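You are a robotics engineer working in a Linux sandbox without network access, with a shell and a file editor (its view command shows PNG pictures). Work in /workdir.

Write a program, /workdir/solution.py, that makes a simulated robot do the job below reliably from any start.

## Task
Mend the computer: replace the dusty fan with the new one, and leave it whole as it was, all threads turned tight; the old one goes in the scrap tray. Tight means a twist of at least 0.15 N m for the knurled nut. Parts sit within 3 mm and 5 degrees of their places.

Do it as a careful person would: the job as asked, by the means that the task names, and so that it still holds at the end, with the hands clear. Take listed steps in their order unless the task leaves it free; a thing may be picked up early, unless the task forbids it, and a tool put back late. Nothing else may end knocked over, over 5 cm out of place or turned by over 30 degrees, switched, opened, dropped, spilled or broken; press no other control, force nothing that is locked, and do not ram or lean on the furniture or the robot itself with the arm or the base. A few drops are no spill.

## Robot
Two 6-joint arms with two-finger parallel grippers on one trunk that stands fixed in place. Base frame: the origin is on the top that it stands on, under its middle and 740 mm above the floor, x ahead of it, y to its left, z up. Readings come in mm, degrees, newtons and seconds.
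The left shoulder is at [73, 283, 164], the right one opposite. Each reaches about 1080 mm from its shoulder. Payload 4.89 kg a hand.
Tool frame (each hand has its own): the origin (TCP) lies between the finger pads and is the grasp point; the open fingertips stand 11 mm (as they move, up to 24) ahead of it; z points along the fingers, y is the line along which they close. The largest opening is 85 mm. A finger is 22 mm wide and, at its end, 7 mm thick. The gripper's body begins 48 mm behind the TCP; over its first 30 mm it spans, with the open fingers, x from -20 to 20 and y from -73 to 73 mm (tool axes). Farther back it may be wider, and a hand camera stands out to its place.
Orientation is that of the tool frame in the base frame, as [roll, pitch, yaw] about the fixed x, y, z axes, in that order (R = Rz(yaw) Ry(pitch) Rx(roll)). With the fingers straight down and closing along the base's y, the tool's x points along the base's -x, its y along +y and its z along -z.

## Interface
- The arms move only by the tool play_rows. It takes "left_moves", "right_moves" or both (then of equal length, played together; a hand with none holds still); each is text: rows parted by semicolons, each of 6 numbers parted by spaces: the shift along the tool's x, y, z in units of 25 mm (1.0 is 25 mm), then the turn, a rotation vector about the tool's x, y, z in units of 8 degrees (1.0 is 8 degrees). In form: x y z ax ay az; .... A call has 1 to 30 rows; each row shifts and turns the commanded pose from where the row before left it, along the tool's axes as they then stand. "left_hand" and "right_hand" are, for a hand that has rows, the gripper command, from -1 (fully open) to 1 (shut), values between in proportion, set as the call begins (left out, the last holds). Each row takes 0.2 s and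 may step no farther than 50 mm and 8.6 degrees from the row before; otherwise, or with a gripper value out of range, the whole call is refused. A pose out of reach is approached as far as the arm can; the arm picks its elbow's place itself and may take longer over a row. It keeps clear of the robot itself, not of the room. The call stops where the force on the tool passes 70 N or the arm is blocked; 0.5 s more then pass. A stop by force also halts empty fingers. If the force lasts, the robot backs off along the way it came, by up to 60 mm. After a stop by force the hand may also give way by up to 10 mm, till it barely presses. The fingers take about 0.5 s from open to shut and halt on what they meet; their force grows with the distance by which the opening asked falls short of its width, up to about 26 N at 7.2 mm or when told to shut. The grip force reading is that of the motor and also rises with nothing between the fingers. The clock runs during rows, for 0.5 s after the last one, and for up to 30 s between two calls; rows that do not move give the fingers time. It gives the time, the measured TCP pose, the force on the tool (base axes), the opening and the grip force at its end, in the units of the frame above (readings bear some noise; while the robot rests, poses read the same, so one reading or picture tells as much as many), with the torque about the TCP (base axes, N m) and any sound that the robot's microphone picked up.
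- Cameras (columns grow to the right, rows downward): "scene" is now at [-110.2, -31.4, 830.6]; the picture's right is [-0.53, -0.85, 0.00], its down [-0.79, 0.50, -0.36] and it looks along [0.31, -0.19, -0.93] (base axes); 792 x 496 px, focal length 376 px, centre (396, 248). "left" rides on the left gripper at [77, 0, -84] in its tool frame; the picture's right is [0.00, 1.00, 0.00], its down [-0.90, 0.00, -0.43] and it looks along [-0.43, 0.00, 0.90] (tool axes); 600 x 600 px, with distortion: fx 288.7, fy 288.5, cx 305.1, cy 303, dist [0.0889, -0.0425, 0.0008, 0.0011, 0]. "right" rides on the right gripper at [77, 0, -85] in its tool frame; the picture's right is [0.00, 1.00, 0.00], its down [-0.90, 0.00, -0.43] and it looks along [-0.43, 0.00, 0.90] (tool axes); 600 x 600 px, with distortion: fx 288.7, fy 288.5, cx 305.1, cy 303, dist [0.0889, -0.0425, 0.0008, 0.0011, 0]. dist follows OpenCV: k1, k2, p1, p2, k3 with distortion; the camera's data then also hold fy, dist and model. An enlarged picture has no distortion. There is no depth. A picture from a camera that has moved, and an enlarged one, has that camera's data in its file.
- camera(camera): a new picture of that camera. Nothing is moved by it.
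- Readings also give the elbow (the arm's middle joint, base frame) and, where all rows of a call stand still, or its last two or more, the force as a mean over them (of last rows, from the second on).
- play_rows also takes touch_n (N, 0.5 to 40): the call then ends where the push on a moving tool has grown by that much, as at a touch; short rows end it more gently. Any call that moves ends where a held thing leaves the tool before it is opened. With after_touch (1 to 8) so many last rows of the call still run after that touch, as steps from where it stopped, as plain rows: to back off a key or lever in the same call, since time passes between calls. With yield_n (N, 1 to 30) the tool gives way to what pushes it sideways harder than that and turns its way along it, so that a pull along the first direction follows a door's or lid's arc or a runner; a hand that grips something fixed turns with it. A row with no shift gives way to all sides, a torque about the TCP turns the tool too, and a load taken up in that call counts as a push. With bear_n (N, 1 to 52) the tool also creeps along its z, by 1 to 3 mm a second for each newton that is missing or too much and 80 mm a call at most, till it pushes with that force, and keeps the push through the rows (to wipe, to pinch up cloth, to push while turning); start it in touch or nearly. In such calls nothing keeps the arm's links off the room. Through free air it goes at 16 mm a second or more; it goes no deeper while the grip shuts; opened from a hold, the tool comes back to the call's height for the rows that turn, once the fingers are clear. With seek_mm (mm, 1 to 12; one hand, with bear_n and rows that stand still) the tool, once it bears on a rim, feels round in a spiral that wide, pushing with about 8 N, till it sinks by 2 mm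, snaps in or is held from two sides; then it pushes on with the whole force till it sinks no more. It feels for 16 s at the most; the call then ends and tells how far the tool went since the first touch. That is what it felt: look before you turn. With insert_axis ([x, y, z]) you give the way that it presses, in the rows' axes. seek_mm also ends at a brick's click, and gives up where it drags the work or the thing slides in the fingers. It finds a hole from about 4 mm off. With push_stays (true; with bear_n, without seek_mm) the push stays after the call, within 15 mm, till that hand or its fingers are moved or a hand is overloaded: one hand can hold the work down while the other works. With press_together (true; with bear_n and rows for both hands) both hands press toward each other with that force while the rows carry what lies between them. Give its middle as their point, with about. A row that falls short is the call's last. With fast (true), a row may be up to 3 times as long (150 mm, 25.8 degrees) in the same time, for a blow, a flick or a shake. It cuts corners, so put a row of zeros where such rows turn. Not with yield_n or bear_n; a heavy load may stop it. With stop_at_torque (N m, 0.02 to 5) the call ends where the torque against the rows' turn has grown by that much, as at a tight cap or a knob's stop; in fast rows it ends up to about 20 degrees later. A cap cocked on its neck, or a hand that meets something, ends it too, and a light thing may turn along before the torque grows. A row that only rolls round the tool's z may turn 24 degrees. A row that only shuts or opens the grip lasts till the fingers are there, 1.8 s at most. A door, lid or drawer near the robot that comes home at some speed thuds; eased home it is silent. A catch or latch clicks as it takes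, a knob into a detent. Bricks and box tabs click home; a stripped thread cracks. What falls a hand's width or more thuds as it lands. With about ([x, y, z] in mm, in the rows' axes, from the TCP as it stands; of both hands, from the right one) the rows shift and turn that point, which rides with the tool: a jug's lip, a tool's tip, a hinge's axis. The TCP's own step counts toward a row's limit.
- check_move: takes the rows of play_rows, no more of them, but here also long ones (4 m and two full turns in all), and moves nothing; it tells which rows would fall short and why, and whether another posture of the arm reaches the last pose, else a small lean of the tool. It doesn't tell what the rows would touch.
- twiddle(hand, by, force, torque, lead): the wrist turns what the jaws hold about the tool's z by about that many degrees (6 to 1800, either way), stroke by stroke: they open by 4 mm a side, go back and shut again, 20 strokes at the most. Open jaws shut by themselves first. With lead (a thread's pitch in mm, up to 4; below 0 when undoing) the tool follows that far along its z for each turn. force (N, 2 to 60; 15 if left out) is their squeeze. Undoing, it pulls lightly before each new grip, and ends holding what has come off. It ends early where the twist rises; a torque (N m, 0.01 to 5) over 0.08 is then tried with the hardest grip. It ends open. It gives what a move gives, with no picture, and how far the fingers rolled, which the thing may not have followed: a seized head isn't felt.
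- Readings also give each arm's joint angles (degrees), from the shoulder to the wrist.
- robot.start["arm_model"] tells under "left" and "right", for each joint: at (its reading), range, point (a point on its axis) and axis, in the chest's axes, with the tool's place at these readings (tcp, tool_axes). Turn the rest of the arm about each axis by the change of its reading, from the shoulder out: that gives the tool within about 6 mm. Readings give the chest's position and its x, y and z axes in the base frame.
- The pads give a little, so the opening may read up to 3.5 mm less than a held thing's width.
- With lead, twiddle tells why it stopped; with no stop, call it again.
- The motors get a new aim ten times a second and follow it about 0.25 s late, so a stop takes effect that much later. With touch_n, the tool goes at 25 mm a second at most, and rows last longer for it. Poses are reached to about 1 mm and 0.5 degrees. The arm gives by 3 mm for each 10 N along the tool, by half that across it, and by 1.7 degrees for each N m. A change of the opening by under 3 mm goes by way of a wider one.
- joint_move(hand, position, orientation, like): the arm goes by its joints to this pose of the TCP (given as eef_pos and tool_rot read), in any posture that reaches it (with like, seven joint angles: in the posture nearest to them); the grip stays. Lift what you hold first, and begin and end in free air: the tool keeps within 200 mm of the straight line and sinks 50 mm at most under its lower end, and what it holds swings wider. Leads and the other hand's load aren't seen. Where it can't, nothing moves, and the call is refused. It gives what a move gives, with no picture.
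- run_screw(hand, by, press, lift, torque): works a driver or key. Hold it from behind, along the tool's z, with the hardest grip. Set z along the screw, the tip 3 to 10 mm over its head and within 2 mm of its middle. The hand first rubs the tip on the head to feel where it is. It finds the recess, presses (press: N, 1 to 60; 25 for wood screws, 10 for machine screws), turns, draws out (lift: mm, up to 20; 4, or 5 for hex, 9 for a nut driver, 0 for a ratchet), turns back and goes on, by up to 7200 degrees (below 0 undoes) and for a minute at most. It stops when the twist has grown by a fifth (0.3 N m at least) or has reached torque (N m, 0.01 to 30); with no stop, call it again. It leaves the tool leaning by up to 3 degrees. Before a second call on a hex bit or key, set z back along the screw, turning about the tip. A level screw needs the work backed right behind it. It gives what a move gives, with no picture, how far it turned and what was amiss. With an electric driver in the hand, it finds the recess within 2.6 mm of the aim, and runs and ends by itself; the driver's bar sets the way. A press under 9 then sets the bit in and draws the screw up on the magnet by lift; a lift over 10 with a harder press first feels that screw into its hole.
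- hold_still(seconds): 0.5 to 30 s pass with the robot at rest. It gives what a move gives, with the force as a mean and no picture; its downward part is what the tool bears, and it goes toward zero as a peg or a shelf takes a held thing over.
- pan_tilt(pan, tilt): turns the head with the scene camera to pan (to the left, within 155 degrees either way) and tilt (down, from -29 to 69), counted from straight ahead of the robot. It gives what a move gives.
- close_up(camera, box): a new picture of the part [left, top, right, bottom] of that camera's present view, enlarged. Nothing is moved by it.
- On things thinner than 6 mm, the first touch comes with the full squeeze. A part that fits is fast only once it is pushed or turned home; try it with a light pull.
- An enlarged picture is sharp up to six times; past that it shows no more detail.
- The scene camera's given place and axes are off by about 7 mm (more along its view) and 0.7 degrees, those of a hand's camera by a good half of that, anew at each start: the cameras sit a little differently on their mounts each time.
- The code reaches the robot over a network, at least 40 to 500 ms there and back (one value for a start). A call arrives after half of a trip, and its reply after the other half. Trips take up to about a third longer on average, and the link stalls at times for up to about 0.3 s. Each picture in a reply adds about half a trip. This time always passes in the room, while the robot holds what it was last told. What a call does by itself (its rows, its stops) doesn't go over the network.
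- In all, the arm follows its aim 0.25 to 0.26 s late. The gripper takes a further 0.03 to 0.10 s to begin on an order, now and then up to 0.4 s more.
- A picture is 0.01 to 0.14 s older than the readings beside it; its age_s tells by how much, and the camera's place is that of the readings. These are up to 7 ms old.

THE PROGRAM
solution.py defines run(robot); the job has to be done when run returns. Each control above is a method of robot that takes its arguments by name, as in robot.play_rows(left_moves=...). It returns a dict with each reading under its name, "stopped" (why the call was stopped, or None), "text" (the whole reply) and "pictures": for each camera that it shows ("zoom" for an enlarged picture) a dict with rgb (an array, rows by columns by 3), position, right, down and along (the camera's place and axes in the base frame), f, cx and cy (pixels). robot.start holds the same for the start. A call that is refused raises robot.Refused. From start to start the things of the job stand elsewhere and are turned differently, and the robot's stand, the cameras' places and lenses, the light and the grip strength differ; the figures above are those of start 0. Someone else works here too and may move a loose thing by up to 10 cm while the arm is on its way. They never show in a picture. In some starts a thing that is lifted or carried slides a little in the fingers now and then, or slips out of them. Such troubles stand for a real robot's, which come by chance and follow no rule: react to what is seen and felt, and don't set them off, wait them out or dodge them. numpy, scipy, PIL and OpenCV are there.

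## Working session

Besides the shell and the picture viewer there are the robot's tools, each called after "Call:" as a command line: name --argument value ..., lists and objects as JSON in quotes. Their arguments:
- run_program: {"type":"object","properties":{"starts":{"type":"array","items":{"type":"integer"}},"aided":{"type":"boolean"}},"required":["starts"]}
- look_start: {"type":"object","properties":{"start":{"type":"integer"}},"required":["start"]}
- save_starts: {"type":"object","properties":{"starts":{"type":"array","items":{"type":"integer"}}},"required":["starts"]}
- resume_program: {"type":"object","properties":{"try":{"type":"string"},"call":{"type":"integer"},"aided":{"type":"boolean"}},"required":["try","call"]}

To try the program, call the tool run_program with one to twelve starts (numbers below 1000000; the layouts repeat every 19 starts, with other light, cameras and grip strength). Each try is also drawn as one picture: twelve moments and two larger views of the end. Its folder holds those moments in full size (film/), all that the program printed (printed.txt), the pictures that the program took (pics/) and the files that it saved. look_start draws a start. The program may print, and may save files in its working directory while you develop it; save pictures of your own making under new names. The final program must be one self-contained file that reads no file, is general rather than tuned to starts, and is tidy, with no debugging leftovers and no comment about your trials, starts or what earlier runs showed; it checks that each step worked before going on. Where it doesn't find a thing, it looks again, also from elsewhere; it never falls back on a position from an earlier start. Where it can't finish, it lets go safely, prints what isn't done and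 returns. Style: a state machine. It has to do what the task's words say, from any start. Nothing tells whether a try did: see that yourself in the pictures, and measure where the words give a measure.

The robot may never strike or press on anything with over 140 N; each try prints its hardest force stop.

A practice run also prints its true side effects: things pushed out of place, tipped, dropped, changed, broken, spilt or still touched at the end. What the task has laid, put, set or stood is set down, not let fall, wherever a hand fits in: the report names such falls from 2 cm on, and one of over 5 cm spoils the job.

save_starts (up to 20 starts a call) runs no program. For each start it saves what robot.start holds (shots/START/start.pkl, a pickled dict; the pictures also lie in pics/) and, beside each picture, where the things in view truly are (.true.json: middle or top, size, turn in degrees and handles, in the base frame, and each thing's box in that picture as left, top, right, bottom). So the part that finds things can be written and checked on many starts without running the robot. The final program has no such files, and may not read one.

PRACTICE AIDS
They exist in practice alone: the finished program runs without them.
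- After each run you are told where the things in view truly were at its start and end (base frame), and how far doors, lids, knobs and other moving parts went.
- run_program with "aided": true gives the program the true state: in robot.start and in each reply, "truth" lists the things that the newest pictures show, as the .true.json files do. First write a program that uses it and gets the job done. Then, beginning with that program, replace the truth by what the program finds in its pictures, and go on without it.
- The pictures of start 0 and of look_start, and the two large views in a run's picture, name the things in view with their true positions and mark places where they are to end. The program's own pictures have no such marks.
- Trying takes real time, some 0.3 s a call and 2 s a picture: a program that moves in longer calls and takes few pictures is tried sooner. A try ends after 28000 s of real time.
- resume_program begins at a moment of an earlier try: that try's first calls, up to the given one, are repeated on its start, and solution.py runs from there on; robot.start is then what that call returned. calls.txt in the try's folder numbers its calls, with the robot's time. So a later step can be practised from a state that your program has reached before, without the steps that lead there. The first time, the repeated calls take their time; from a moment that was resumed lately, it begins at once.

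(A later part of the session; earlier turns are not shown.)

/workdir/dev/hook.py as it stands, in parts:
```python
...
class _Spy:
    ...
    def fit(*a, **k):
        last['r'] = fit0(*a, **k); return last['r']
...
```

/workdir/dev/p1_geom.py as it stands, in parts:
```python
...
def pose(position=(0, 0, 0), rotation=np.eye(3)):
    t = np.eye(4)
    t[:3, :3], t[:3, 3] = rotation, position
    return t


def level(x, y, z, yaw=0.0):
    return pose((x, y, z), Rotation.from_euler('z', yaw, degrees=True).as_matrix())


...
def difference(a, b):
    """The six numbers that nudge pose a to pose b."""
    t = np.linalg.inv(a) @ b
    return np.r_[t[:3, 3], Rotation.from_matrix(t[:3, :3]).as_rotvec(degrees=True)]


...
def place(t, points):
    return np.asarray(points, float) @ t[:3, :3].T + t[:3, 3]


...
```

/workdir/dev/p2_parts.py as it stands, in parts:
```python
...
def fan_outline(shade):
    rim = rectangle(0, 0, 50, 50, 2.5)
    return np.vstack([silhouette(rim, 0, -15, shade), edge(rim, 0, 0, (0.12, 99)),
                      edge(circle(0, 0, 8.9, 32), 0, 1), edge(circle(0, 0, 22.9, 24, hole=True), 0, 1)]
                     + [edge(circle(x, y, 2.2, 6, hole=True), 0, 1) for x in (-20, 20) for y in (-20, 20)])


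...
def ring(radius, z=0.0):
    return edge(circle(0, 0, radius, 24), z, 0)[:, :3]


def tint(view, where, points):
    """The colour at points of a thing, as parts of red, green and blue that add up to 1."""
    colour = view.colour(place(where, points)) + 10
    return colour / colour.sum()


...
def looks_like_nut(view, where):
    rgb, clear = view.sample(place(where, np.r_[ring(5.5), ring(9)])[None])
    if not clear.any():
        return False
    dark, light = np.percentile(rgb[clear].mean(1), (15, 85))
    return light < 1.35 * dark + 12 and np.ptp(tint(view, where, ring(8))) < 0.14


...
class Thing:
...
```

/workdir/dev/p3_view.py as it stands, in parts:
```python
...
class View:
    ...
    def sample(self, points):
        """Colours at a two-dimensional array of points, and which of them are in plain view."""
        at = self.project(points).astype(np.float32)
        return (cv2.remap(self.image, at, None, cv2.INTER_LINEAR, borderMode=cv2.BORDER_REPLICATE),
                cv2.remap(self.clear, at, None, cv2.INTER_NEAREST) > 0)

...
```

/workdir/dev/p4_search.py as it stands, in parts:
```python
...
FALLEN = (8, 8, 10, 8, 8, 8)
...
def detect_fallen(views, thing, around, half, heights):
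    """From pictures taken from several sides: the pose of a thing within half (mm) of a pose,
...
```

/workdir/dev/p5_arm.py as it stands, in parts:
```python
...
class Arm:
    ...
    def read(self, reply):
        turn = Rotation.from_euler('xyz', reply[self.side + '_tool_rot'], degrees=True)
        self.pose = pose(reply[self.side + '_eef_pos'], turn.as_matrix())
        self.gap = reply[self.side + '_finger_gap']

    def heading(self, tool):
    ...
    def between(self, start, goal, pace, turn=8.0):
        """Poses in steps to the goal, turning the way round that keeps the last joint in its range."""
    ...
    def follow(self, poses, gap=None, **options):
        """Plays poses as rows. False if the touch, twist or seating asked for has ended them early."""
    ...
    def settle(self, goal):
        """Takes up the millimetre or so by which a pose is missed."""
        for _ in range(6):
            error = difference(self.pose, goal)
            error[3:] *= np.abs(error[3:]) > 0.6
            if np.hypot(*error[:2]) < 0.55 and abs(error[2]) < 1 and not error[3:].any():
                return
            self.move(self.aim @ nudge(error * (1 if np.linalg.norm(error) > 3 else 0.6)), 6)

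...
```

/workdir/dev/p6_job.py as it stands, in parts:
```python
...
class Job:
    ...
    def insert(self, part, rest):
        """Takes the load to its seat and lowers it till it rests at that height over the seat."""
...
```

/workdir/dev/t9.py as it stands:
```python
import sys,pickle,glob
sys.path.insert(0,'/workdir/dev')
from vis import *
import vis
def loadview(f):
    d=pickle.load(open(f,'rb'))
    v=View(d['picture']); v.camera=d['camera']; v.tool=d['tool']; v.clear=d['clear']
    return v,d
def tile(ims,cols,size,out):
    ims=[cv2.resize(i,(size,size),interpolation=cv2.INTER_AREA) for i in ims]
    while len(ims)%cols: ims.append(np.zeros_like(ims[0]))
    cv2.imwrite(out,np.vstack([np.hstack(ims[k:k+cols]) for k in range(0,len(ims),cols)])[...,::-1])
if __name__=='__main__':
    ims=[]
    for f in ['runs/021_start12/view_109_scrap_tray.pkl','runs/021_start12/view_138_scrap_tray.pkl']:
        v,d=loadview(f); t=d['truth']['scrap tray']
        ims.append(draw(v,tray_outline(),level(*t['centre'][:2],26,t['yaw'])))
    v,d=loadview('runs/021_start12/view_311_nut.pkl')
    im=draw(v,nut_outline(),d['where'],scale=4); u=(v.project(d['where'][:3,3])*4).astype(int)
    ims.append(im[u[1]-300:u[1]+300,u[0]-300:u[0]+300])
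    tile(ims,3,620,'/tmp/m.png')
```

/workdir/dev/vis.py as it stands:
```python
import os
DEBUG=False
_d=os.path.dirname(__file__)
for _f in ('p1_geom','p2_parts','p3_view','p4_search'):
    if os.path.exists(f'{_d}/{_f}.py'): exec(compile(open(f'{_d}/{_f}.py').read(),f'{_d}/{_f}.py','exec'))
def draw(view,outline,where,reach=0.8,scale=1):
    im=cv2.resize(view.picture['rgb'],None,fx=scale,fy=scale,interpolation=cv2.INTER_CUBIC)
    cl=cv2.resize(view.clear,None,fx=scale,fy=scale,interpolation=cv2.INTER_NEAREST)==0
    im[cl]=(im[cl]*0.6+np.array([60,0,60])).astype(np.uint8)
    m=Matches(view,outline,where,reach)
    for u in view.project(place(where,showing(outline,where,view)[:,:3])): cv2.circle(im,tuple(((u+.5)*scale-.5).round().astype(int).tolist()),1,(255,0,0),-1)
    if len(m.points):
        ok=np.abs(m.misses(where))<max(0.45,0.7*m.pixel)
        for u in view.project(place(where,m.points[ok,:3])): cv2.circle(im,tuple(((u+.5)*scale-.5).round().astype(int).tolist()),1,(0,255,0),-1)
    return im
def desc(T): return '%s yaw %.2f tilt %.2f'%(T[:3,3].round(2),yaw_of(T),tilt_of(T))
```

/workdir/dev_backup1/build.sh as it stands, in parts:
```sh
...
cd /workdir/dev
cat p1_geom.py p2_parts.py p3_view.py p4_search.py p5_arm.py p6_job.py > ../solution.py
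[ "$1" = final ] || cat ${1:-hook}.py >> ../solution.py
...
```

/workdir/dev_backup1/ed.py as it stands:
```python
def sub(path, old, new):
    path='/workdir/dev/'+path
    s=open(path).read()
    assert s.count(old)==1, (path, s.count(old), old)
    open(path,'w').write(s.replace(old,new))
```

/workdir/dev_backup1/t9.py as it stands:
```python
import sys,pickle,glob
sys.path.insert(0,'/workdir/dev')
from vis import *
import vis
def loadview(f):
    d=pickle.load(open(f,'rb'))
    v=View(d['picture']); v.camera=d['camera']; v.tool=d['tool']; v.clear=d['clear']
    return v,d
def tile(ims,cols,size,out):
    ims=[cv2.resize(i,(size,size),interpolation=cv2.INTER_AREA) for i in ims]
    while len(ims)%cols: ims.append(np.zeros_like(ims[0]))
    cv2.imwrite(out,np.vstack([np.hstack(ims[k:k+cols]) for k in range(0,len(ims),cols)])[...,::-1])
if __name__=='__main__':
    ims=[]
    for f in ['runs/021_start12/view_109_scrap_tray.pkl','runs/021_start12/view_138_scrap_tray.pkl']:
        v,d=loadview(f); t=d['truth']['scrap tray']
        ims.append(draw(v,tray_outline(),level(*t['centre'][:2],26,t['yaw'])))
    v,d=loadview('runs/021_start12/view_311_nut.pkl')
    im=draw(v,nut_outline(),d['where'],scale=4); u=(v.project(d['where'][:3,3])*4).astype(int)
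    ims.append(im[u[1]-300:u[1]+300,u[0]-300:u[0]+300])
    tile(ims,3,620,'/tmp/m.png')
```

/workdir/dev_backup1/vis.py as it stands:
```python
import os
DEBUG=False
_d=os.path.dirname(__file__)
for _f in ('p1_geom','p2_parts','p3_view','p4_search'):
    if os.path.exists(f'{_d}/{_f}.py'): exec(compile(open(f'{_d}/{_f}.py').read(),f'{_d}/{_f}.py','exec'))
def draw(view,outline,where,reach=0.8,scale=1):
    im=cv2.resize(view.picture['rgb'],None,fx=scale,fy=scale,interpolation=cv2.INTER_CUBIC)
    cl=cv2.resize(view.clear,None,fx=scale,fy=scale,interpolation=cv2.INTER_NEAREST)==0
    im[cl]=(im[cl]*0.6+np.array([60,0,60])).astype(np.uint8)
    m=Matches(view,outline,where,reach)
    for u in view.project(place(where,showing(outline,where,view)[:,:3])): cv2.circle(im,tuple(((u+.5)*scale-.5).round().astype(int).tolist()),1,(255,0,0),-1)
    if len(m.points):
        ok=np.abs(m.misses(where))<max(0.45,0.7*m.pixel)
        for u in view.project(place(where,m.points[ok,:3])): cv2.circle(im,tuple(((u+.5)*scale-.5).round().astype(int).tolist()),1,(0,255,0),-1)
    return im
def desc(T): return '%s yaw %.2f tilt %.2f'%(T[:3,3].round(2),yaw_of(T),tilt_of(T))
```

```bash
cd /workdir; ls runs/*/fallen_*0_*.pkl | wc -l; grep -h "^FALLEN" runs/02[2-5]*/printed.txt | cut -c1-190
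```

```text
61
FALLEN nut [159.2 101.6  67.2] yaw -0.2 tilt 0.7 | true ([159.0, 102.0, 60.0], 142.0, 0) [31.8 14.6  6.6] 3s
FALLEN nut [163.7 101.4  65.9] yaw -0.3 tilt 2.5 | true ([163.0, 101.0, 60.0], 137.0, 0) [32.7 18.6  6.6] 3s
FALLEN duct [183.6 128.   52.8] yaw -100.7 tilt 30.5 | true ([180.0, 129.0, 46.0], -101.0, 29) [ 5.  35.4 -7.4] 14s
FALLEN duct [185.8 128.3  51.7] yaw -101.9 tilt 27.8 | true ([183.0, 129.0, 45.0], -102.0, 26) [ 4.9 38.4 -8.4] 15s
FALLEN dusty fan [146.3 158.2  55.5] yaw -1.4 tilt 14.0 | true ([146.0, 156.0, 48.0], -91.0, 14) [-21.5   0.8  -5.2] 15s
FALLEN dusty fan [146.6 158.   55.6] yaw -1.4 tilt 13.9 | true ([146.0, 156.0, 48.0], -91.0, 14) [-21.5   0.8  -5.2] 15s
FALLEN dusty fan [146.6 158.   55.7] yaw -1.4 tilt 13.8 | true ([146.0, 156.0, 48.0], -91.0, 14) [-21.5   0.8  -5.2] 15s
FALLEN dusty fan [146.4 157.8  55.9] yaw -1.4 tilt 14.4 | true ([146.0, 156.0, 48.0], -91.0, 14) [-21.5   0.8  -5.2] 14s
FALLEN dusty fan [146.7 158.   55.8] yaw -1.6 tilt 14.3 | true ([146.0, 156.0, 48.0], -91.0, 14) [-21.5   0.8  -5.2] 15s
FALLEN dusty fan [146.6 158.1  56.1] yaw -1.6 tilt 14.5 | true ([146.0, 156.0, 48.0], -91.0, 14) [-21.5   0.8  -5.2] 14s
FALLEN dusty fan [146.6 158.2  56.2] yaw -1.5 tilt 14.5 | true ([146.0, 156.0, 48.0], -91.0, 14) [-21.5   0.8  -5.2] 12s
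FALLEN nut [238.7  57.4  67.4] yaw 3.3 tilt 27.5 | true ([240.0, 66.0, 28.0], 93.0, 0) [ 16.7  45.7 -25.2] 4s
FALLEN nut [200.8 103.5  78.4] yaw 0.5 tilt 20.2 | true ([240.0, 66.0, 28.0], 93.0, 0) [ 16.7  45.7 -25.2] 4s
FALLEN nut [236.3  63.   56. ] yaw 1.9 tilt 13.4 | true ([240.0, 66.0, 28.0], 93.0, 0) [ 16.7  45.7 -25.2] 4s
FALLEN nut [193.  117.   32.9] yaw 2.3 tilt 20.3 | true ([240.0, 66.0, 28.0], 93.0, 0) [ 16.7  45.7 -25.2] 5s
FALLEN nut [197.7 111.   32.7] yaw 1.6 tilt 24.7 | true ([240.0, 66.0, 28.0], 93.0, 0) [ 16.7  45.7 -25.2] 4s
FALLEN nut [194.5 111.7  34.2] yaw -1.2 tilt 31.6 | true ([240.0, 66.0, 28.0], 93.0, 0) [ 16.7  45.7 -25.2] 4s
FALLEN nut [240.3  65.9  35.4] yaw 0.2 tilt 0.8 | true ([240.0, 66.0, 28.0], 93.0, 0) [ 16.7  45.7 -25.2] 4s
FALLEN duct [198.2  81.8  66.4] yaw -90.3 tilt 2.1 | true ([199.0, 82.0, 59.0], -90.0, 2) [1.1 4.2 5.8] 13s
FALLEN dusty fan [194.8 108.3  59. ] yaw -0.4 tilt 1.4 | true ([195.0, 108.0, 52.0], -91.0, 0) [-24.8  -0.3  -1.3] 15s
FALLEN new fan None | true ([189.0, -69.0, 18.0], -168.0, 180) [151.8  -3.7 -34.9] 16s
FALLEN new fan None | true ([189.0, -69.0, 18.0], -168.0, 180) [151.8  -3.7 -34.9] 15s
FALLEN new fan None | true ([189.0, -69.0, 18.0], -168.0, 180) [151.8  -3.7 -34.9] 15s
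FALLEN new fan None | true ([189.0, -69.0, 18.0], -168.0, 180) [152.4  -3.9 -35. ] 15s
FALLEN new fan None | true ([189.0, -69.0, 18.0], -168.0, 180) [152.4  -3.9 -35. ] 14s
FALLEN new fan None | true ([189.0, -69.0, 18.0], -168.0, 180) [152.4  -3.9 -35. ] 11s
FALLEN new fan None | true ([189.0, -69.0, 18.0], -168.0, 180) [152.2  -3.9 -34.9] 15s
FALLEN new fan None | true ([189.0, -69.0, 18.0], -168.0, 180) [152.2  -3.9 -34.9] 15s
FALLEN new fan None | true ([189.0, -69.0, 18.0], -168.0, 180) [152.2  -3.9 -34.9] 13s
FALLEN new fan None | true ([189.0, -69.0, 18.0], -168.0, 180) [152.3  -4.1 -35.3] 12s
FALLEN new fan None | true ([189.0, -69.0, 18.0], -168.0, 180) [152.3  -4.1 -35.3] 13s
FALLEN new fan None | true ([189.0, -69.0, 18.0], -168.0, 180) [152.3  -4.1 -35.3] 15s
FALLEN new fan None | true ([189.0, -69.0, 18.0], -168.0, 180) [152.5  -3.9 -35. ] 17s
FALLEN new fan None | true ([189.0, -69.0, 18.0], -168.0, 180) [152.5  -3.9 -35. ] 17s
FALLEN new fan None | true ([189.0, -69.0, 18.0], -168.0, 180) [152.5  -3.9 -35. ] 16s
FALLEN new fan None | true ([189.0, -69.0, 18.0], -168.0, 180) [152.4  -4.  -34.9] 20s
FALLEN new fan None | true ([189.0, -69.0, 18.0], -168.0, 180) [152.4  -4.  -34.9] 15s
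FALLEN new fan None | true ([189.0, -69.0, 18.0], -168.0, 180) [152.4  -4.  -34.9] 16s
FALLEN new fan None | true ([189.0, -69.0, 18.0], -168.0, 180) [152.4  -3.8 -34.8] 15s
FALLEN new fan None | true ([189.0, -69.0, 18.0], -168.0, 180) [152.4  -3.8 -34.8] 14s
FALLEN new fan None | true ([189.0, -69.0, 18.0], -168.0, 180) [152.4  -3.8 -34.8] 14s
FALLEN nut [248.  104.5  58.8] yaw 0.7 tilt 18.6 | true ([251.0, 109.0, 28.0], 121.0, 0) [ 23.4  56.6 -25.9] 4s
FALLEN nut [250.8 109.8  41.7] yaw 1.9 tilt 9.2 | true ([251.0, 109.0, 28.0], 121.0, 0) [ 23.4  56.6 -25.9] 4s
FALLEN nut [253.2 109.   47.5] yaw 0.2 tilt 20.6 | true ([251.0, 109.0, 28.0], 118.0, 0) [ 23.4  56.6 -25.9] 4s
FALLEN nut [194.5 163.2  40.1] yaw 1.6 tilt 20.3 | true ([251.0, 109.0, 28.0], 118.0, 0) [ 23.4  56.6 -25.9] 3s
FALLEN nut [196.7 162.2  35.5] yaw -2.9 tilt 41.0 | true ([251.0, 109.0, 28.0], 118.0, 0) [ 23.4  56.6 -25.9] 4s
FALLEN nut [250.3 112.1  50.9] yaw -0.9 tilt 12.9 | true ([251.0, 109.0, 28.0], 118.0, 0) [ 23.4  56.6 -25.9] 5s
FALLEN duct [235.9 117.8  52.6] yaw -96.7 tilt 31.3 | true ([232.0, 118.0, 45.0], -97.0, 30) [14.6 37.4 -8.8] 14s
FALLEN duct [235.9 116.8  52.8] yaw -96.3 tilt 31.0 | true ([233.0, 117.0, 45.0], -96.0, 29) [15.6 38.4 -8.8] 16s
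FALLEN dusty fan [195.  153.8  56.6] yaw -0.9 tilt 15.4 | true ([195.0, 152.0, 49.0], -91.0, 15) [-18.7   0.1  -4.7] 15s
FALLEN new fan [202.2  -1.7  25.2] yaw -21.2 tilt 0.8 | true ([202.0, -1.0, 18.0], 69.0, 0) [134.4   9.1 -35.7] 18s
FALLEN duct [261.8  99.5  41.9] yaw -89.4 tilt 6.4 | true ([262.0, 100.0, 35.0], -90.0, 6) [ 32.3  68.2 -18.5] 13s
FALLEN duct [261.7  99.6  42.2] yaw -89.4 tilt 6.1 | true ([262.0, 100.0, 35.0], -90.0, 6) [ 32.3  68.2 -18.5] 15s
FALLEN duct [261.4  99.7  42.5] yaw -89.4 tilt 6.3 | true ([262.0, 100.0, 35.0], -90.0, 6) [ 32.3  68.2 -18.5] 16s
FALLEN duct [261.2  99.6  42.1] yaw -89.4 tilt 6.2 | true ([262.0, 100.0, 35.0], -90.0, 6) [ 32.3  68.2 -18.5] 15s
FALLEN duct [261.   99.5  41.9] yaw -89.5 tilt 6.3 | true ([261.0, 100.0, 35.0], -90.0, 6) [ 32.3  67.2 -18.5] 16s
FALLEN duct [260.8  99.8  42.1] yaw -89.5 tilt 6.4 | true ([261.0, 100.0, 35.0], -90.0, 6) [ 32.3  67.2 -18.5] 15s
FALLEN duct [260.9  99.6  42.2] yaw -89.5 tilt 6.2 | true ([261.0, 100.0, 35.0], -90.0, 6) [ 32.3  67.2 -18.5] 15s
FALLEN duct [439.9  17.5  14.1] yaw -92.5 tilt 0.3 | true ([440.0, 17.0, 7.0], -92.0, 0) [110.9 248.7 -46. ] 16s
FALLEN dusty fan [172.  -24.5  24.6] yaw -27.0 tilt 0.3 | true ([172.0, -25.0, 18.0], -117.0, 0) [159.9 -18.3 -35.2] 12s
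FALLEN nut [368.2 133.3  14. ] yaw 0.2 tilt 1.8 | true ([369.0, 133.0, 7.0], 144.0, 0) [ -1.3 224.1 -46.5] 4s
FALLEN nut [194.4  94.9  35.9] yaw -1.8 tilt 2.1 | true ([194.0, 95.0, 28.0], 154.0, 0) [ 38.1  49.4 -25.6] 6s
FALLEN nut [194.3  95.4  35.4] yaw -6.9 tilt 1.8 | true ([194.0, 95.0, 28.0], 158.0, 0) [ 38.1  49.4 -25.6] 6s
FALLEN nut [194.1  95.2  35.9] yaw -7.5 tilt 3.1 | true ([194.0, 95.0, 28.0], 158.0, 0) [ 38.1  49.4 -25.6] 6s
FALLEN duct [185.  119.7  51.8] yaw -100.8 tilt 29.0 | true ([182.0, 120.0, 45.0], -101.0, 28) [13.4 37.2 -8.5] 20s
FALLEN duct [187.3 119.2  51.9] yaw -101.4 tilt 28.2 | true ([184.0, 120.0, 45.0], -101.0, 27) [13.4 39.2 -8.5] 20s
FALLEN duct [189.9 118.2  51.4] yaw -101.3 tilt 27.0 | true ([187.0, 119.0, 45.0], -101.0, 26) [14.3 42.2 -8.5] 19s
FALLEN dusty fan [149.1  63.   56.1] yaw -6.5 tilt 36.8 | true ([149.0, 67.0, 50.0], -99.0, 36) [67.1  5.1 -3.5] 51s
FALLEN new fan [200.6 -32.4  24.8] yaw -21.7 tilt 0.4 | true ([201.0, -32.0, 18.0], 69.0, 0) [164.9  59.5 -35.5] 18s
FALLEN new fan [199.1 -31.5  25.1] yaw -21.1 tilt 0.2 | true ([199.0, -32.0, 18.0], 69.0, 0) [164.9  57.2 -35.4] 14s
FALLEN nut [194.7  50.1  72.7] yaw 1.7 tilt 0.7 | true ([195.0, 50.0, 65.0], 85.0, 0) [32.6  0.6 10.9] 5s
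FALLEN nut [194.7  50.2  72.8] yaw 12.7 tilt 1.2 | true ([195.0, 50.0, 65.0], 85.0, 0) [32.6  0.6 10.9] 6s
FALLEN nut [194.8  50.1  72.6] yaw 10.5 tilt 0.5 | true ([195.0, 50.0, 65.0], 85.0, 0) [32.6  0.6 10.9] 7s
FALLEN nut [194.5  50.3  72.8] yaw 0.0 tilt 0.2 | true ([194.0, 50.0, 65.0], 85.0, 0) [32.6 -0.4 10.9] 7s
FALLEN nut [194.4  50.3  72.8] yaw 0.4 tilt 0.7 | true ([194.0, 50.0, 65.0], 85.0, 0) [32.6 -0.4 10.9] 6s
FALLEN nut [194.1  50.5  72.3] yaw -1.5 tilt 1.0 | true ([194.0, 51.0, 65.0], 84.0, 0) [31.6 -0.4 10.9] 7s
FALLEN nut [193.7  51.   72.7] yaw 10.4 tilt 0.9 | true ([194.0, 51.0, 65.0], 84.0, 0) [31.6 -0.4 10.9] 7s
FALLEN nut [245.5  92.3  35.7] yaw -1.5 tilt 0.7 | true ([246.0, 92.0, 28.0], 159.0, 0) [ 40.3  52.  -25.4] 6s
FALLEN nut [245.7  93.3  35.5] yaw -2.9 tilt 1.7 | true ([246.0, 93.0, 28.0], 167.0, 0) [ 39.3  52.  -25.4] 7s
FALLEN nut [245.7  93.3  35.5] yaw -4.7 tilt 1.1 | true ([246.0, 93.0, 28.0], 167.0, 0) [ 39.3  52.  -25.4] 6s
FALLEN duct [233.1 119.7  51.9] yaw -100.7 tilt 29.8 | true ([230.0, 121.0, 45.0], -101.0, 29) [11.7 35.4 -8. ] 19s
FALLEN duct [382.6  33.4  20.7] yaw -94.6 tilt 10.5 | true ([381.0, 34.0, 13.0], -95.0, 11) [ 96.3 187.7 -39.9] 19s
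FALLEN dusty fan None | true ([206.0, 33.0, 35.0], -91.0, 60) [ 99.8  13.2 -17.9] 51s
FALLEN dusty fan None | true ([206.0, 33.0, 35.0], -91.0, 60) [ 99.8  13.2 -17.9] 47s
FALLEN dusty fan None | true ([206.0, 34.0, 35.0], -91.0, 56) [ 98.8  13.2 -17.9] 45s
FALLEN dusty fan None | true ([206.0, 34.0, 35.0], -91.0, 55) [ 98.8  13.2 -17.9] 43s
FALLEN dusty fan None | true ([206.0, 32.0, 35.0], -91.0, 58) [100.8  13.2 -17.9] 43s
FALLEN dusty fan None | true ([206.0, 32.0, 35.0], -91.0, 58) [100.8  13.2 -17.9] 40s
FALLEN dusty fan None | true ([206.0, 32.0, 35.0], -91.0, 58) [100.8  13.2 -17.9] 46s
FALLEN duct [248.9 106.7  41.7] yaw -88.9 tilt 13.2 | true ([251.0, 107.0, 34.0], -89.0, 13) [ 25.1  56.4 -19.4] 17s
FALLEN duct [245.  104.6  41.9] yaw -90.5 tilt 13.3 | true ([247.0, 104.0, 34.0], -91.0, 13) [ 28.1  52.4 -19.4] 16s
FALLEN duct [240.9 102.4  42. ] yaw -92.2 tilt 13.4 | true ([242.0, 102.0, 34.0], -92.0, 13) [ 30.2  47.5 -19.4] 19s
FALLEN duct [236.4 100.4  41.7] yaw -94.2 tilt 13.5 | true ([238.0, 100.0, 34.0], -94.0, 13) [ 32.2  43.5 -19.4] 19s
FALLEN duct [235.9 100.1  41.7] yaw -94.4 tilt 13.4 | true ([237.0, 100.0, 34.0], -94.0, 13) [ 32.2  42.5 -19.4] 19s
FALLEN duct [232.1  98.5  41.7] yaw -95.9 tilt 13.5 | true ([234.0, 98.0, 34.0], -96.0, 13) [ 34.3  39.5 -19.4] 19s
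FALLEN duct [228.1  97.2  41.6] yaw -97.6 tilt 13.1 | true ([230.0, 97.0, 34.0], -98.0, 13) [ 35.3  35.5 -19.4] 18s
FALLEN dusty fan [195.1  60.9  50.3] yaw -0.9 tilt 0.5 | true ([195.0, 61.0, 43.0], -91.0, 0) [-28.   -0.2 -10.8] 17s
FALLEN new fan [159.4  44.5  56.6] yaw -38.8 tilt 22.0 | true ([161.0, 42.0, 49.0], -39.0, 22) [ -8.5 -33.8  -4.7] 18s
FALLEN duct [301.7  -7.5  36.1] yaw -102.5 tilt 29.0 | true ([299.0, -7.0, 30.0], -103.0, 28) [ 38.5 104.7 -23.8] 20s
FALLEN duct [302.7  -3.3  36.3] yaw -102.7 tilt 28.2 | true ([300.0, -2.0, 29.0], -103.0, 28) [ 33.8 105.6 -24.6] 20s
FALLEN nut [412.5  31.5  14.3] yaw -5.7 tilt 0.8 | true ([412.0, 32.0, 7.0], 141.0, 0) [ -1.6 217.2 -46.9] 5s
FALLEN nut [251.    6.2  35.5] yaw -2.0 tilt 8.0 | true ([251.0, 6.0, 28.0], 41.0, 180) [ 26.2  56.4 -25.5] 18s
FALLEN nut [250.9   6.3  35.4] yaw 5.3 tilt 10.8 | true ([251.0, 6.0, 28.0], 41.0, 180) [ 25.9  56.5 -25.6] 12s
FALLEN nut None | true ([251.0, 6.0, 28.0], 41.0, 180) [ 26.2  56.4 -25.8] 21s
FALLEN nut None | true ([251.0, 6.0, 28.0], 41.0, 180) [ 26.2  56.5 -25.7] 21s
FALLEN nut None | true ([251.0, 6.0, 28.0], 41.0, 180) [ 26.4  56.4 -25.8] 17s
FALLEN nut None | true ([251.0, 6.0, 28.0], 41.0, 180) [ 26.2  56.2 -25.8] 19s
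FALLEN duct [195.3  33.1  53.5] yaw -91.0 tilt 0.1 | true ([195.0, 33.0, 46.0], -91.0, 0) [-0.3 -0.1 -7. ] 14s
FALLEN dusty fan [196.9  48.5  57.4] yaw -0.6 tilt 18.8 | true ([197.0, 46.0, 50.0], -91.0, 19) [-13.3   2.   -3. ] 18s
FALLEN dusty fan [ 187.7 -122.7   21.6] yaw 38.7 tilt 7.6 | true ([187.0, -123.0, 18.0], -141.0, 0) [155.8  -6.2 -35.1] 17s
FALLEN dusty fan [ 190.5 -124.    22.3] yaw 34.8 tilt 5.6 | true ([190.0, -124.0, 18.0], -145.0, 0) [156.7  -3.2 -35.1] 17s
FALLEN dusty fan [ 233.1 -172.7   24.6] yaw 34.3 tilt 0.3 | true ([233.0, -173.0, 18.0], -146.0, 0) [205.3  40.3 -35.1] 17s
FALLEN new fan [167.8 -88.5  25.3] yaw 0.3 tilt 0.5 | true ([168.0, -88.0, 18.0], 0.0, 0) [120.9 -25.6 -35.2] 16s
FALLEN nut None | true ([308.0, 11.0, 23.0], 66.0, 90) [ 20.5 113.3 -30.2] 20s
FALLEN nut None | true ([308.0, 11.0, 23.0], 66.0, 90) [ 20.8 113.2 -29.8] 18s
FALLEN nut None | true ([308.0, 11.0, 23.0], 66.0, 90) [ 20.6 112.9 -29.9] 21s
```

```bash
cd /workdir/dev; cat > e1.py <<'E'
from ed import sub
sub('p2_parts.py', """    rgb, clear = view.sample(place(where, np.r_[ring(5.5), ring(9)])[None])
    if not clear.any():
        return False
    dark, light = np.percentile(rgb[clear].mean(1), (15, 85))
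    return light < 1.35 * dark + 12 and np.ptp(tint(view, where, ring(8))) < 0.14
""", """    rgb, clear = view.sample(place(where, np.r_[ring(5.5), ring(9)])[None])
    return (rgb[clear].mean(1) < 110).sum() > 0.8 * clear.sum() and np.ptp(tint(view, where, ring(8))) < 0.14
""")
# arm
sub('p5_arm.py', """        self.gap = reply[self.side + '_finger_gap']
""", """        self.gap, self.force = reply[self.side + '_finger_gap'], np.linalg.norm(reply[self.side + '_ft_force'])
""")
sub('p5_arm.py', """        \"\"\"Takes up the millimetre or so by which a pose is missed.\"\"\"
        for _ in range(6):
            error = difference(self.pose, goal)
            error[3:] *= np.abs(error[3:]) > 0.6
            if np.hypot(*error[:2]) < 0.55 and abs(error[2]) < 1 and not error[3:].any():
                return
""", """        \"\"\"Takes up the millimetre or so by which a pose is missed, unless the hand meets something.\"\"\"
        for _ in range(6):
            error = difference(self.pose, goal)
            error[3:] *= np.abs(error[3:]) > 0.6
            if self.force > 3.5 or (np.hypot(*error[:2]) < 0.55 and abs(error[2]) < 1 and not error[3:].any()):
                return
""")
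sub('p5_arm.py', """            if self.follow(self.between(self.aim, goal, pace), touch_n=touch) \\
                    or np.linalg.norm(self.pose[:3, 3] - before) < 1:
                break
""", """            if self.follow(self.between(self.aim, goal, pace), touch_n=touch):
                return 0.0
            if np.linalg.norm(self.pose[:3, 3] - before) < 1:
                break
""")
E
python3 e1.py; grep -n "feel(" p6_job.py
```

```text
300:        if arm.feel(tool_at(depth)[2, 3] - arm.pose[2, 3], 6, 5) > 3:
305:        short = arm.feel(tool_at(0)[:3, 3] - tool_at(depth)[:3, 3], 6)
325:        if guarded and arm.feel(part.entry + 3, 4 if part is self.nut else 12, 3) > 4:
334:        if arm.feel(to_go + 13, 6, 4) > 3 or not 1 < arm.feel(-26, 4) < 25:
398:            if arm.feel(part.entry + 4 - over_seat(), 6, 4) > 3:
404:            arm.feel(rest - 2.5 - over_seat(), 6)
409:            arm.feel(part.entry + 4 - over_seat(), 12, 3)
499:            arm.feel(-height, 6, 3)
562:                if arm.feel(6, 4, 1) < 2.5:
```

```bash
cd /workdir; n=$(grep -n "^DROP duct" runs/025_start100/printed.txt | head -1 | cut -d: -f1); sed -n "$((n-4)),$((n+95))p" runs/025_start100/printed.txt | grep -v close_up | cut -c1-230
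```

```text
      #158 t=283 rows2  -> [145.4, 134.1, 61.4] [180.0, 0.1, 88.6] F[0.1, 0.0, 0.5] Tz0.00 gap 72.1 j6 -45 
      #159 t=285 rows3 {'left_hand': 1.0} -> [145.4, 134.1, 61.5] [180.0, 0.1, 88.6] F[-0.2, -0.3, 0.5] Tz0.02 gap 57.0 j6 -45 
      #160 t=287 rows6 {'touch_n': 12} -> [145.9, 134.1, 78.9] [180.0, 0.1, 88.6] F[0.0, -0.4, -0.4] Tz-0.03 gap 57.0 j6 -45 
      #161 t=289 rows5  -> [169.8, 121.0, 94.9] [-179.9, 0.1, 88.7] F[-0.1, -0.3, 0.3] Tz0.00 gap 57.0 j6 -46 
DROP duct at [12.8 24.9 33.3]
      #162 t=290 rows2 {'left_hand': -0.5764705882352941} -> [194.7, 107.0, 91.7] [-179.9, 0.0, 88.6] F[-0.5, 0.9, -0.6] Tz0.00 gap 66.7 j6 -48 
      #163 t=291 rows3 {'left_hand': 1.0} -> [194.6, 107.1, 91.6] [180.0, 0.1, 88.6] F[0.3, 0.5, 0.2] Tz0.00 gap 0.0 j6 -48 
SLIP duct top at [26.6 50.8 30.8] held 8.0 s {}
Trying to put the duct aside: the duct has slipped out of the fingers.
      #164 t=293 rows3 {'left_hand': 0.7176470588235294} -> [194.6, 107.0, 91.6] [180.0, 0.1, 88.6] F[-0.4, 0.3, 0.0] Tz-0.01 gap 12.2 j6 -48 
      #165 t=294 rows5  -> [194.2, 107.0, 127.5] [180.0, 0.1, 88.6] F[0.1, 0.6, -0.1] Tz0.02 gap 12.2 j6 -48 
      #166 t=296 rows3 {'left_hand': -1.0} -> [194.2, 107.0, 127.4] [180.0, 0.1, 88.6] F[0.1, -0.1, 0.6] Tz0.02 gap 85.3 j6 -48 
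== STOW_DUCT after call 166 t=296
      #167 t=298 rows4  -> [194.6, 82.1, 152.7] [180.0, 0.1, 88.6] F[-0.1, 0.7, -0.6] Tz-0.01 gap 85.3 j6 -45 
      #169 t=302 rows17  -> [216.5, 118.2, 154.7] [-180.0, -0.2, -151.5] F[-0.2, 0.0, -0.7] Tz-0.02 gap 85.3 j6 68 
      #171 t=310 rows30  -> [175.9, 119.4, 154.8] [179.8, -0.2, -23.2] F[-0.2, -0.1, -0.3] Tz0.01 gap 85.3 j6 -159 
      #172 t=310 rows2  -> [174.4, 119.5, 154.4] [179.8, -0.2, -31.3] F[0.1, -0.9, -0.4] Tz-0.02 gap 85.3 j6 -167 
    see duct ok: [185.  119.7  51.8] yaw -100.8 tilt 29.0 share 0.92 n 560 | true [182.0, 120.0, 45.0] -101.0 tilt 28
FALLEN duct [185.  119.7  51.8] yaw -100.8 tilt 29.0 | true ([182.0, 120.0, 45.0], -101.0, 28) [13.4 37.2 -8.5] 20s
      #174 t=337 rows29  -> [184.8, 119.3, 130.0] [-179.9, -0.1, -179.9] F[-0.8, -0.1, 0.4] Tz-0.02 gap 85.3 j6 43 
    see duct ok: [184.7 119.7  52.2] yaw -100.7 tilt 29.0 share 0.87 n 212 | true [182.0, 120.0, 45.0] -101.0 tilt 28
      #176 t=341 rows13 {'left_hand': -0.6941176470588235} -> [200.9, 146.0, 100.4] [151.2, 1.3, -100.8] F[-0.1, -0.7, -0.2] Tz0.00 gap 72.3 j6 108 
      #177 t=343 rows6 {'touch_n': 6} -> [200.5, 145.8, 70.0] [151.2, 1.3, -100.8] F[0.3, -0.2, 0.3] Tz0.00 gap 72.3 j6 108 
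    see duct ok: [184.9 119.6  51.4] yaw -100.8 tilt 28.9 share 0.97 n 174 | true [182.0, 120.0, 45.0] -101.0 tilt 28
      #179 t=345 rows4 {'touch_n': 6} -> [197.6, 146.3, 64.3] [151.5, 1.3, -100.8] F[-0.2, -0.7, 3.1] Tz0.02 gap 72.3 j6 108 
    see duct ok: [184.9 119.6  51.8] yaw -100.8 tilt 28.9 share 0.96 n 174 | true [182.0, 120.0, 45.0] -101.0 tilt 28
      #181 t=346 rows2  -> [196.6, 146.6, 64.6] [151.4, 1.3, -100.8] F[0.3, 0.8, 1.6] Tz0.03 gap 72.3 j6 108 
      #182 t=347 rows2  -> [196.1, 147.7, 63.0] [151.4, 1.3, -100.8] F[-0.4, -0.2, 2.3] Tz-0.01 gap 72.3 j6 108 
      #183 t=348 rows2  -> [196.0, 147.7, 63.0] [151.4, 1.3, -100.8] F[-0.1, -0.7, 3.2] Tz0.02 gap 72.3 j6 108 
      #184 t=349 rows2  -> [196.9, 146.9, 63.2] [151.3, 1.4, -100.7] F[-1.1, 1.5, 1.6] Tz0.07 gap 71.9 j6 108 
      #185 t=350 rows2  -> [195.7, 147.0, 63.7] [151.3, 1.4, -100.8] F[-0.6, 0.1, 1.6] Tz0.02 gap 71.9 j6 108 
      #186 t=352 rows2  -> [196.5, 146.7, 63.0] [151.3, 1.3, -100.8] F[-0.6, 0.8, 2.0] Tz0.04 gap 72.4 j6 108 
      #187 t=353 rows3 {'left_hand': 1.0} -> [196.8, 146.6, 63.3] [151.1, 1.2, -100.8] F[-0.4, -0.1, 2.9] Tz0.02 gap 56.9 j6 108 
      #188 t=355 rows6 {'touch_n': 12} -> [195.8, 147.1, 79.9] [151.0, 1.3, -100.8] F[1.2, -0.3, -1.3] Tz0.00 gap 56.9 j6 108 
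      #189 t=356 rows1  -> [195.8, 146.4, 84.4] [151.0, 1.3, -100.8] F[0.0, -1.1, -0.5] Tz0.04 gap 56.9 j6 108 
DROP duct at [14.  39.5 19.1]
      #190 t=357 rows2 {'left_hand': -0.5741176470588236} -> [208.8, 138.9, 82.6] [153.0, 0.9, -100.2] F[0.0, 0.5, 0.4] Tz0.01 gap 67.0 j6 108 
      #191 t=359 rows3 {'left_hand': 1.0} -> [208.7, 139.2, 82.4] [153.0, 0.9, -100.2] F[-0.2, -0.4, -0.3] Tz-0.01 gap 0.1 j6 108 
SLIP duct top at [20.8 52.5 15.7] held 7.3 s {}
Trying to put the duct aside: the duct has slipped out of the fingers.
      #192 t=360 rows3 {'left_hand': 0.7152941176470589} -> [208.7, 139.2, 82.5] [153.0, 0.9, -100.2] F[0.0, 0.0, 0.3] Tz0.00 gap 12.2 j6 108 
      #193 t=362 rows5  -> [208.0, 139.5, 116.4] [153.0, 0.9, -100.2] F[-0.4, 0.2, 0.9] Tz-0.04 gap 12.2 j6 108 
      #194 t=364 rows3 {'left_hand': -1.0} -> [208.0, 139.5, 116.3] [153.0, 0.9, -100.2] F[-0.1, 0.0, -0.3] Tz0.00 gap 85.2 j6 108 
== STOW_DUCT after call 194 t=364
      #195 t=366 rows6  -> [202.2, 136.8, 156.0] [179.8, -0.4, -100.0] F[0.5, 0.0, -0.2] Tz0.02 gap 85.2 j6 118 
      #197 t=373 rows30  -> [175.3, 104.7, 155.6] [179.9, 0.1, 27.6] F[-0.1, -0.9, 0.0] Tz-0.01 gap 85.2 j6 -106 
      #198 t=374 rows2  -> [174.4, 104.3, 155.7] [179.9, 0.1, 19.9] F[0.0, 0.3, 0.9] Tz0.00 gap 85.2 j6 -114 
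      #200 t=378 rows17  -> [217.3, 96.3, 155.1] [-179.9, 0.1, 139.8] F[-0.3, 0.1, 0.5] Tz0.01 gap 85.2 j6 2 
    see duct ok: [187.3 119.2  51.9] yaw -101.4 tilt 28.2 share 0.93 n 560 | true [184.0, 120.0, 45.0] -101.0 tilt 27
FALLEN duct [187.3 119.2  51.9] yaw -101.4 tilt 28.2 | true ([184.0, 120.0, 45.0], -101.0, 27) [13.4 39.2 -8.5] 20s
      #202 t=401 rows4  -> [188.2, 120.1, 130.1] [-179.9, 0.2, 139.8] F[-0.3, -0.4, 0.2] Tz0.01 gap 85.2 j6 2 
    see duct ok: [186.7 119.1  51.9] yaw -101.3 tilt 28.2 share 0.87 n 212 | true [184.0, 120.0, 45.0] -101.0 tilt 27
      #204 t=404 rows10 {'left_hand': -0.6941176470588235} -> [194.4, 118.2, 104.5] [-165.9, 0.0, 78.7] F[-0.7, 0.2, -0.1] Tz0.00 gap 72.3 j6 -65 
      #205 t=406 rows5 {'touch_n': 6} -> [194.6, 118.2, 80.3] [-165.9, 0.0, 78.8] F[-0.1, 0.7, -0.6] Tz-0.01 gap 72.3 j6 -65 
    see duct ok: [187.  119.4  52.2] yaw -101.4 tilt 28.2 share 0.94 n 193 | true [184.0, 120.0, 45.0] -101.0 tilt 27
      #207 t=407 rows2  -> [194.5, 118.3, 80.3] [-165.9, 0.0, 78.8] F[0.2, 0.1, -0.1] Tz0.01 gap 72.3 j6 -65 
      #208 t=408 rows2  -> [194.5, 118.3, 80.3] [-165.9, 0.0, 78.8] F[-0.6, 0.0, -0.8] Tz0.00 gap 72.3 j6 -65 
      #209 t=409 rows2  -> [193.6, 118.5, 81.0] [-165.9, 0.0, 78.8] F[-0.1, 0.3, -0.8] Tz-0.01 gap 72.3 j6 -65 
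      #210 t=410 rows2  -> [194.3, 117.3, 79.9] [-165.9, 0.0, 78.8] F[0.7, -0.3, -0.2] Tz0.01 gap 72.3 j6 -65 
      #211 t=411 rows2  -> [193.9, 117.7, 79.9] [-165.9, 0.0, 78.8] F[-0.2, -0.3, 0.3] Tz-0.01 gap 72.3 j6 -65 
      #212 t=414 rows9 {'touch_n': 6} -> [189.3, 118.6, 64.7] [-166.0, 0.1, 78.8] F[-0.4, -0.3, 0.4] Tz-0.02 gap 72.3 j6 -64 
    see duct ok: [187.2 119.   51.9] yaw -101.5 tilt 28.2 share 0.95 n 190 | true [184.0, 120.0, 45.0] -101.0 tilt 27
      #214 t=415 rows2  -> [190.3, 118.8, 63.7] [-165.9, 0.0, 78.8] F[1.1, 0.3, -0.4] Tz0.00 gap 72.3 j6 -64 
      #215 t=417 rows3 {'left_hand': 1.0} -> [188.6, 118.3, 69.2] [-166.1, -0.3, 78.7] F[-11.0, 0.7, 20.0] Tz-0.01 gap 44.4 j6 -64 
Trying to put the duct aside: the fingers have missed the duct.
      #216 t=419 rows3 {'left_hand': -0.3270588235294116} -> [188.4, 118.1, 68.8] [-166.1, -0.2, 78.6] F[-0.9, -0.7, 0.4] Tz-0.01 gap 56.8 j6 -64 
      #217 t=421 rows5  -> [190.0, 118.8, 104.9] [-166.1, -0.2, 78.6] F[0.9, -0.7, -0.3] Tz-0.03 gap 56.8 j6 -64 
      #218 t=422 rows3 {'left_hand': -1.0} -> [190.0, 118.9, 104.9] [-166.1, 0.3, 78.6] F[0.3, 0.5, -0.3] Tz0.02 gap 85.0 j6 -65 
== STOW_DUCT after call 218 t=422
      #219 t=424 rows4  -> [183.8, 94.4, 155.0] [179.8, 0.5, 79.0] F[-0.2, 1.2, -1.0] Tz0.01 gap 85.0 j6 -55 
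      #221 t=428 rows17  -> [211.7, 127.4, 154.9] [-179.6, 0.0, -161.1] F[-0.7, 1.0, -1.1] Tz-0.01 gap 85.2 j6 57 
      #223 t=430 rows5  -> [213.0, 119.6, 154.0] [-179.7, 0.0, 179.7] F[0.4, -0.3, 0.5] Tz0.02 gap 85.2 j6 39 
    see duct ok: [189.9 118.2  51.4] yaw -101.3 tilt 27.0 share 0.78 n 636 | true [187.0, 119.0, 45.0] -101.0 tilt 26
FALLEN duct [189.9 118.2  51.4] yaw -101.3 tilt 27.0 | true ([187.0, 119.0, 45.0], -101.0, 26) [14.3 42.2 -8.5] 19s
      #225 t=451 rows4  -> [190.9, 119.1, 129.9] [-179.7, 0.1, 179.8] F[-0.2, -0.5, -0.3] Tz0.00 gap 84.6 j6 42 
    see duct ok: [189.8 118.3  51.6] yaw -101.2 tilt 27.0 share 0.84 n 212 | true [187.0, 119.0, 45.0] -101.0 tilt 26
      #227 t=455 rows13 {'left_hand': -0.5058823529411764} -> [206.4, 145.5, 98.6] [152.9, -0.4, -101.4] F[-0.2, 0.1, -0.2] Tz0.01 gap 63.7 j6 106 
      #228 t=457 rows6 {'touch_n': 6} -> [206.5, 145.6, 71.6] [152.9, -0.4, -101.5] F[0.6, 0.5, 0.7] Tz0.01 gap 63.7 j6 106 
    see duct ok: [189.9 118.2  51.2] yaw -101.2 tilt 27.0 share 0.98 n 174 | true [187.0, 119.0, 45.0] -101.0 tilt 26
      #230 t=458 rows2  -> [206.4, 144.5, 71.9] [152.9, -0.4, -101.5] F[-0.1, 0.3, 1.2] Tz0.02 gap 63.7 j6 106 
      #231 t=459 rows2  -> [206.4, 144.6, 71.9] [152.9, -0.4, -101.5] F[0.6, -0.2, -0.1] Tz0.01 gap 63.7 j6 106 
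      #232 t=461 rows6 {'touch_n': 6} -> [201.0, 145.6, 63.6] [153.1, -0.4, -101.5] F[-1.1, -0.8, 3.7] Tz-0.01 gap 63.7 j6 106 
```

```bash
cd /workdir; ls runs/025_start117/fallen*; cat > dev/t19.py <<'E'
import sys,time; sys.path.insert(0,'/workdir/dev')
from t9 import *
np.set_printoptions(suppress=True,precision=1,linewidth=200)
fan=Thing('dusty fan',fan_outline(0),has_dusty_label,(50,50,15),90)
for n in ('191',):
    V=[loadview(f) for f in sorted(glob.glob('runs/025_start117/fallen_%s?_dusty_fan.pkl'%n))]; views=[v for v,d in V]; d=V[0][1]
    t=d['truth']['dusty fan']; w0=level(*t['centre'][:2],t['centre'][2]+7,t['yaw'])
    for g in (w0, level(187.7,-122.7,21.6,38.7)):
        w,s,c=fit(views,fan.outline,g,FALLEN,(5,3,1.5,.8)); print(desc(w),s,c)
    w=detect_fallen(views,fan,d['where'],60,d['heights']); print(desc(w))
    tile([draw(v,fan.outline,w) for v in views],3,600,'/tmp/m.png')
E
python3 dev/t19.py
```

```text
runs/025_start117/fallen_1210_duct.pkl
runs/025_start117/fallen_1211_duct.pkl
runs/025_start117/fallen_1212_duct.pkl
runs/025_start117/fallen_1680_dusty_fan.pkl
runs/025_start117/fallen_1681_dusty_fan.pkl
runs/025_start117/fallen_1682_dusty_fan.pkl
runs/025_start117/fallen_1910_dusty_fan.pkl
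runs/025_start117/fallen_1911_dusty_fan.pkl
runs/025_start117/fallen_1912_dusty_fan.pkl
runs/025_start117/fallen_2170_dusty_fan.pkl
runs/025_start117/fallen_2171_dusty_fan.pkl
runs/025_start117/fallen_2172_dusty_fan.pkl
runs/025_start117/fallen_2330_dusty_fan.pkl
runs/025_start117/fallen_2331_dusty_fan.pkl
runs/025_start117/fallen_2332_dusty_fan.pkl
runs/025_start117/fallen_2870_new_fan.pkl
runs/025_start117/fallen_2871_new_fan.pkl
runs/025_start117/fallen_2872_new_fan.pkl
runs/025_start117/fallen_3860_nut.pkl
runs/025_start117/fallen_3861_nut.pkl
runs/025_start117/fallen_3862_nut.pkl
runs/025_start117/fallen_4240_nut.pkl
runs/025_start117/fallen_4241_nut.pkl
runs/025_start117/fallen_4242_nut.pkl
runs/025_start117/fallen_4620_nut.pkl
runs/025_start117/fallen_4621_nut.pkl
runs/025_start117/fallen_4622_nut.pkl
[ 187.7 -122.7   21.6] yaw -141.27 tilt 7.59 0.7854166666666667 480
[ 187.7 -122.8   21.6] yaw 38.73 tilt 7.55 0.7854166666666667 480
[ 187.7 -122.7   21.6] yaw 38.73 tilt 7.57
```

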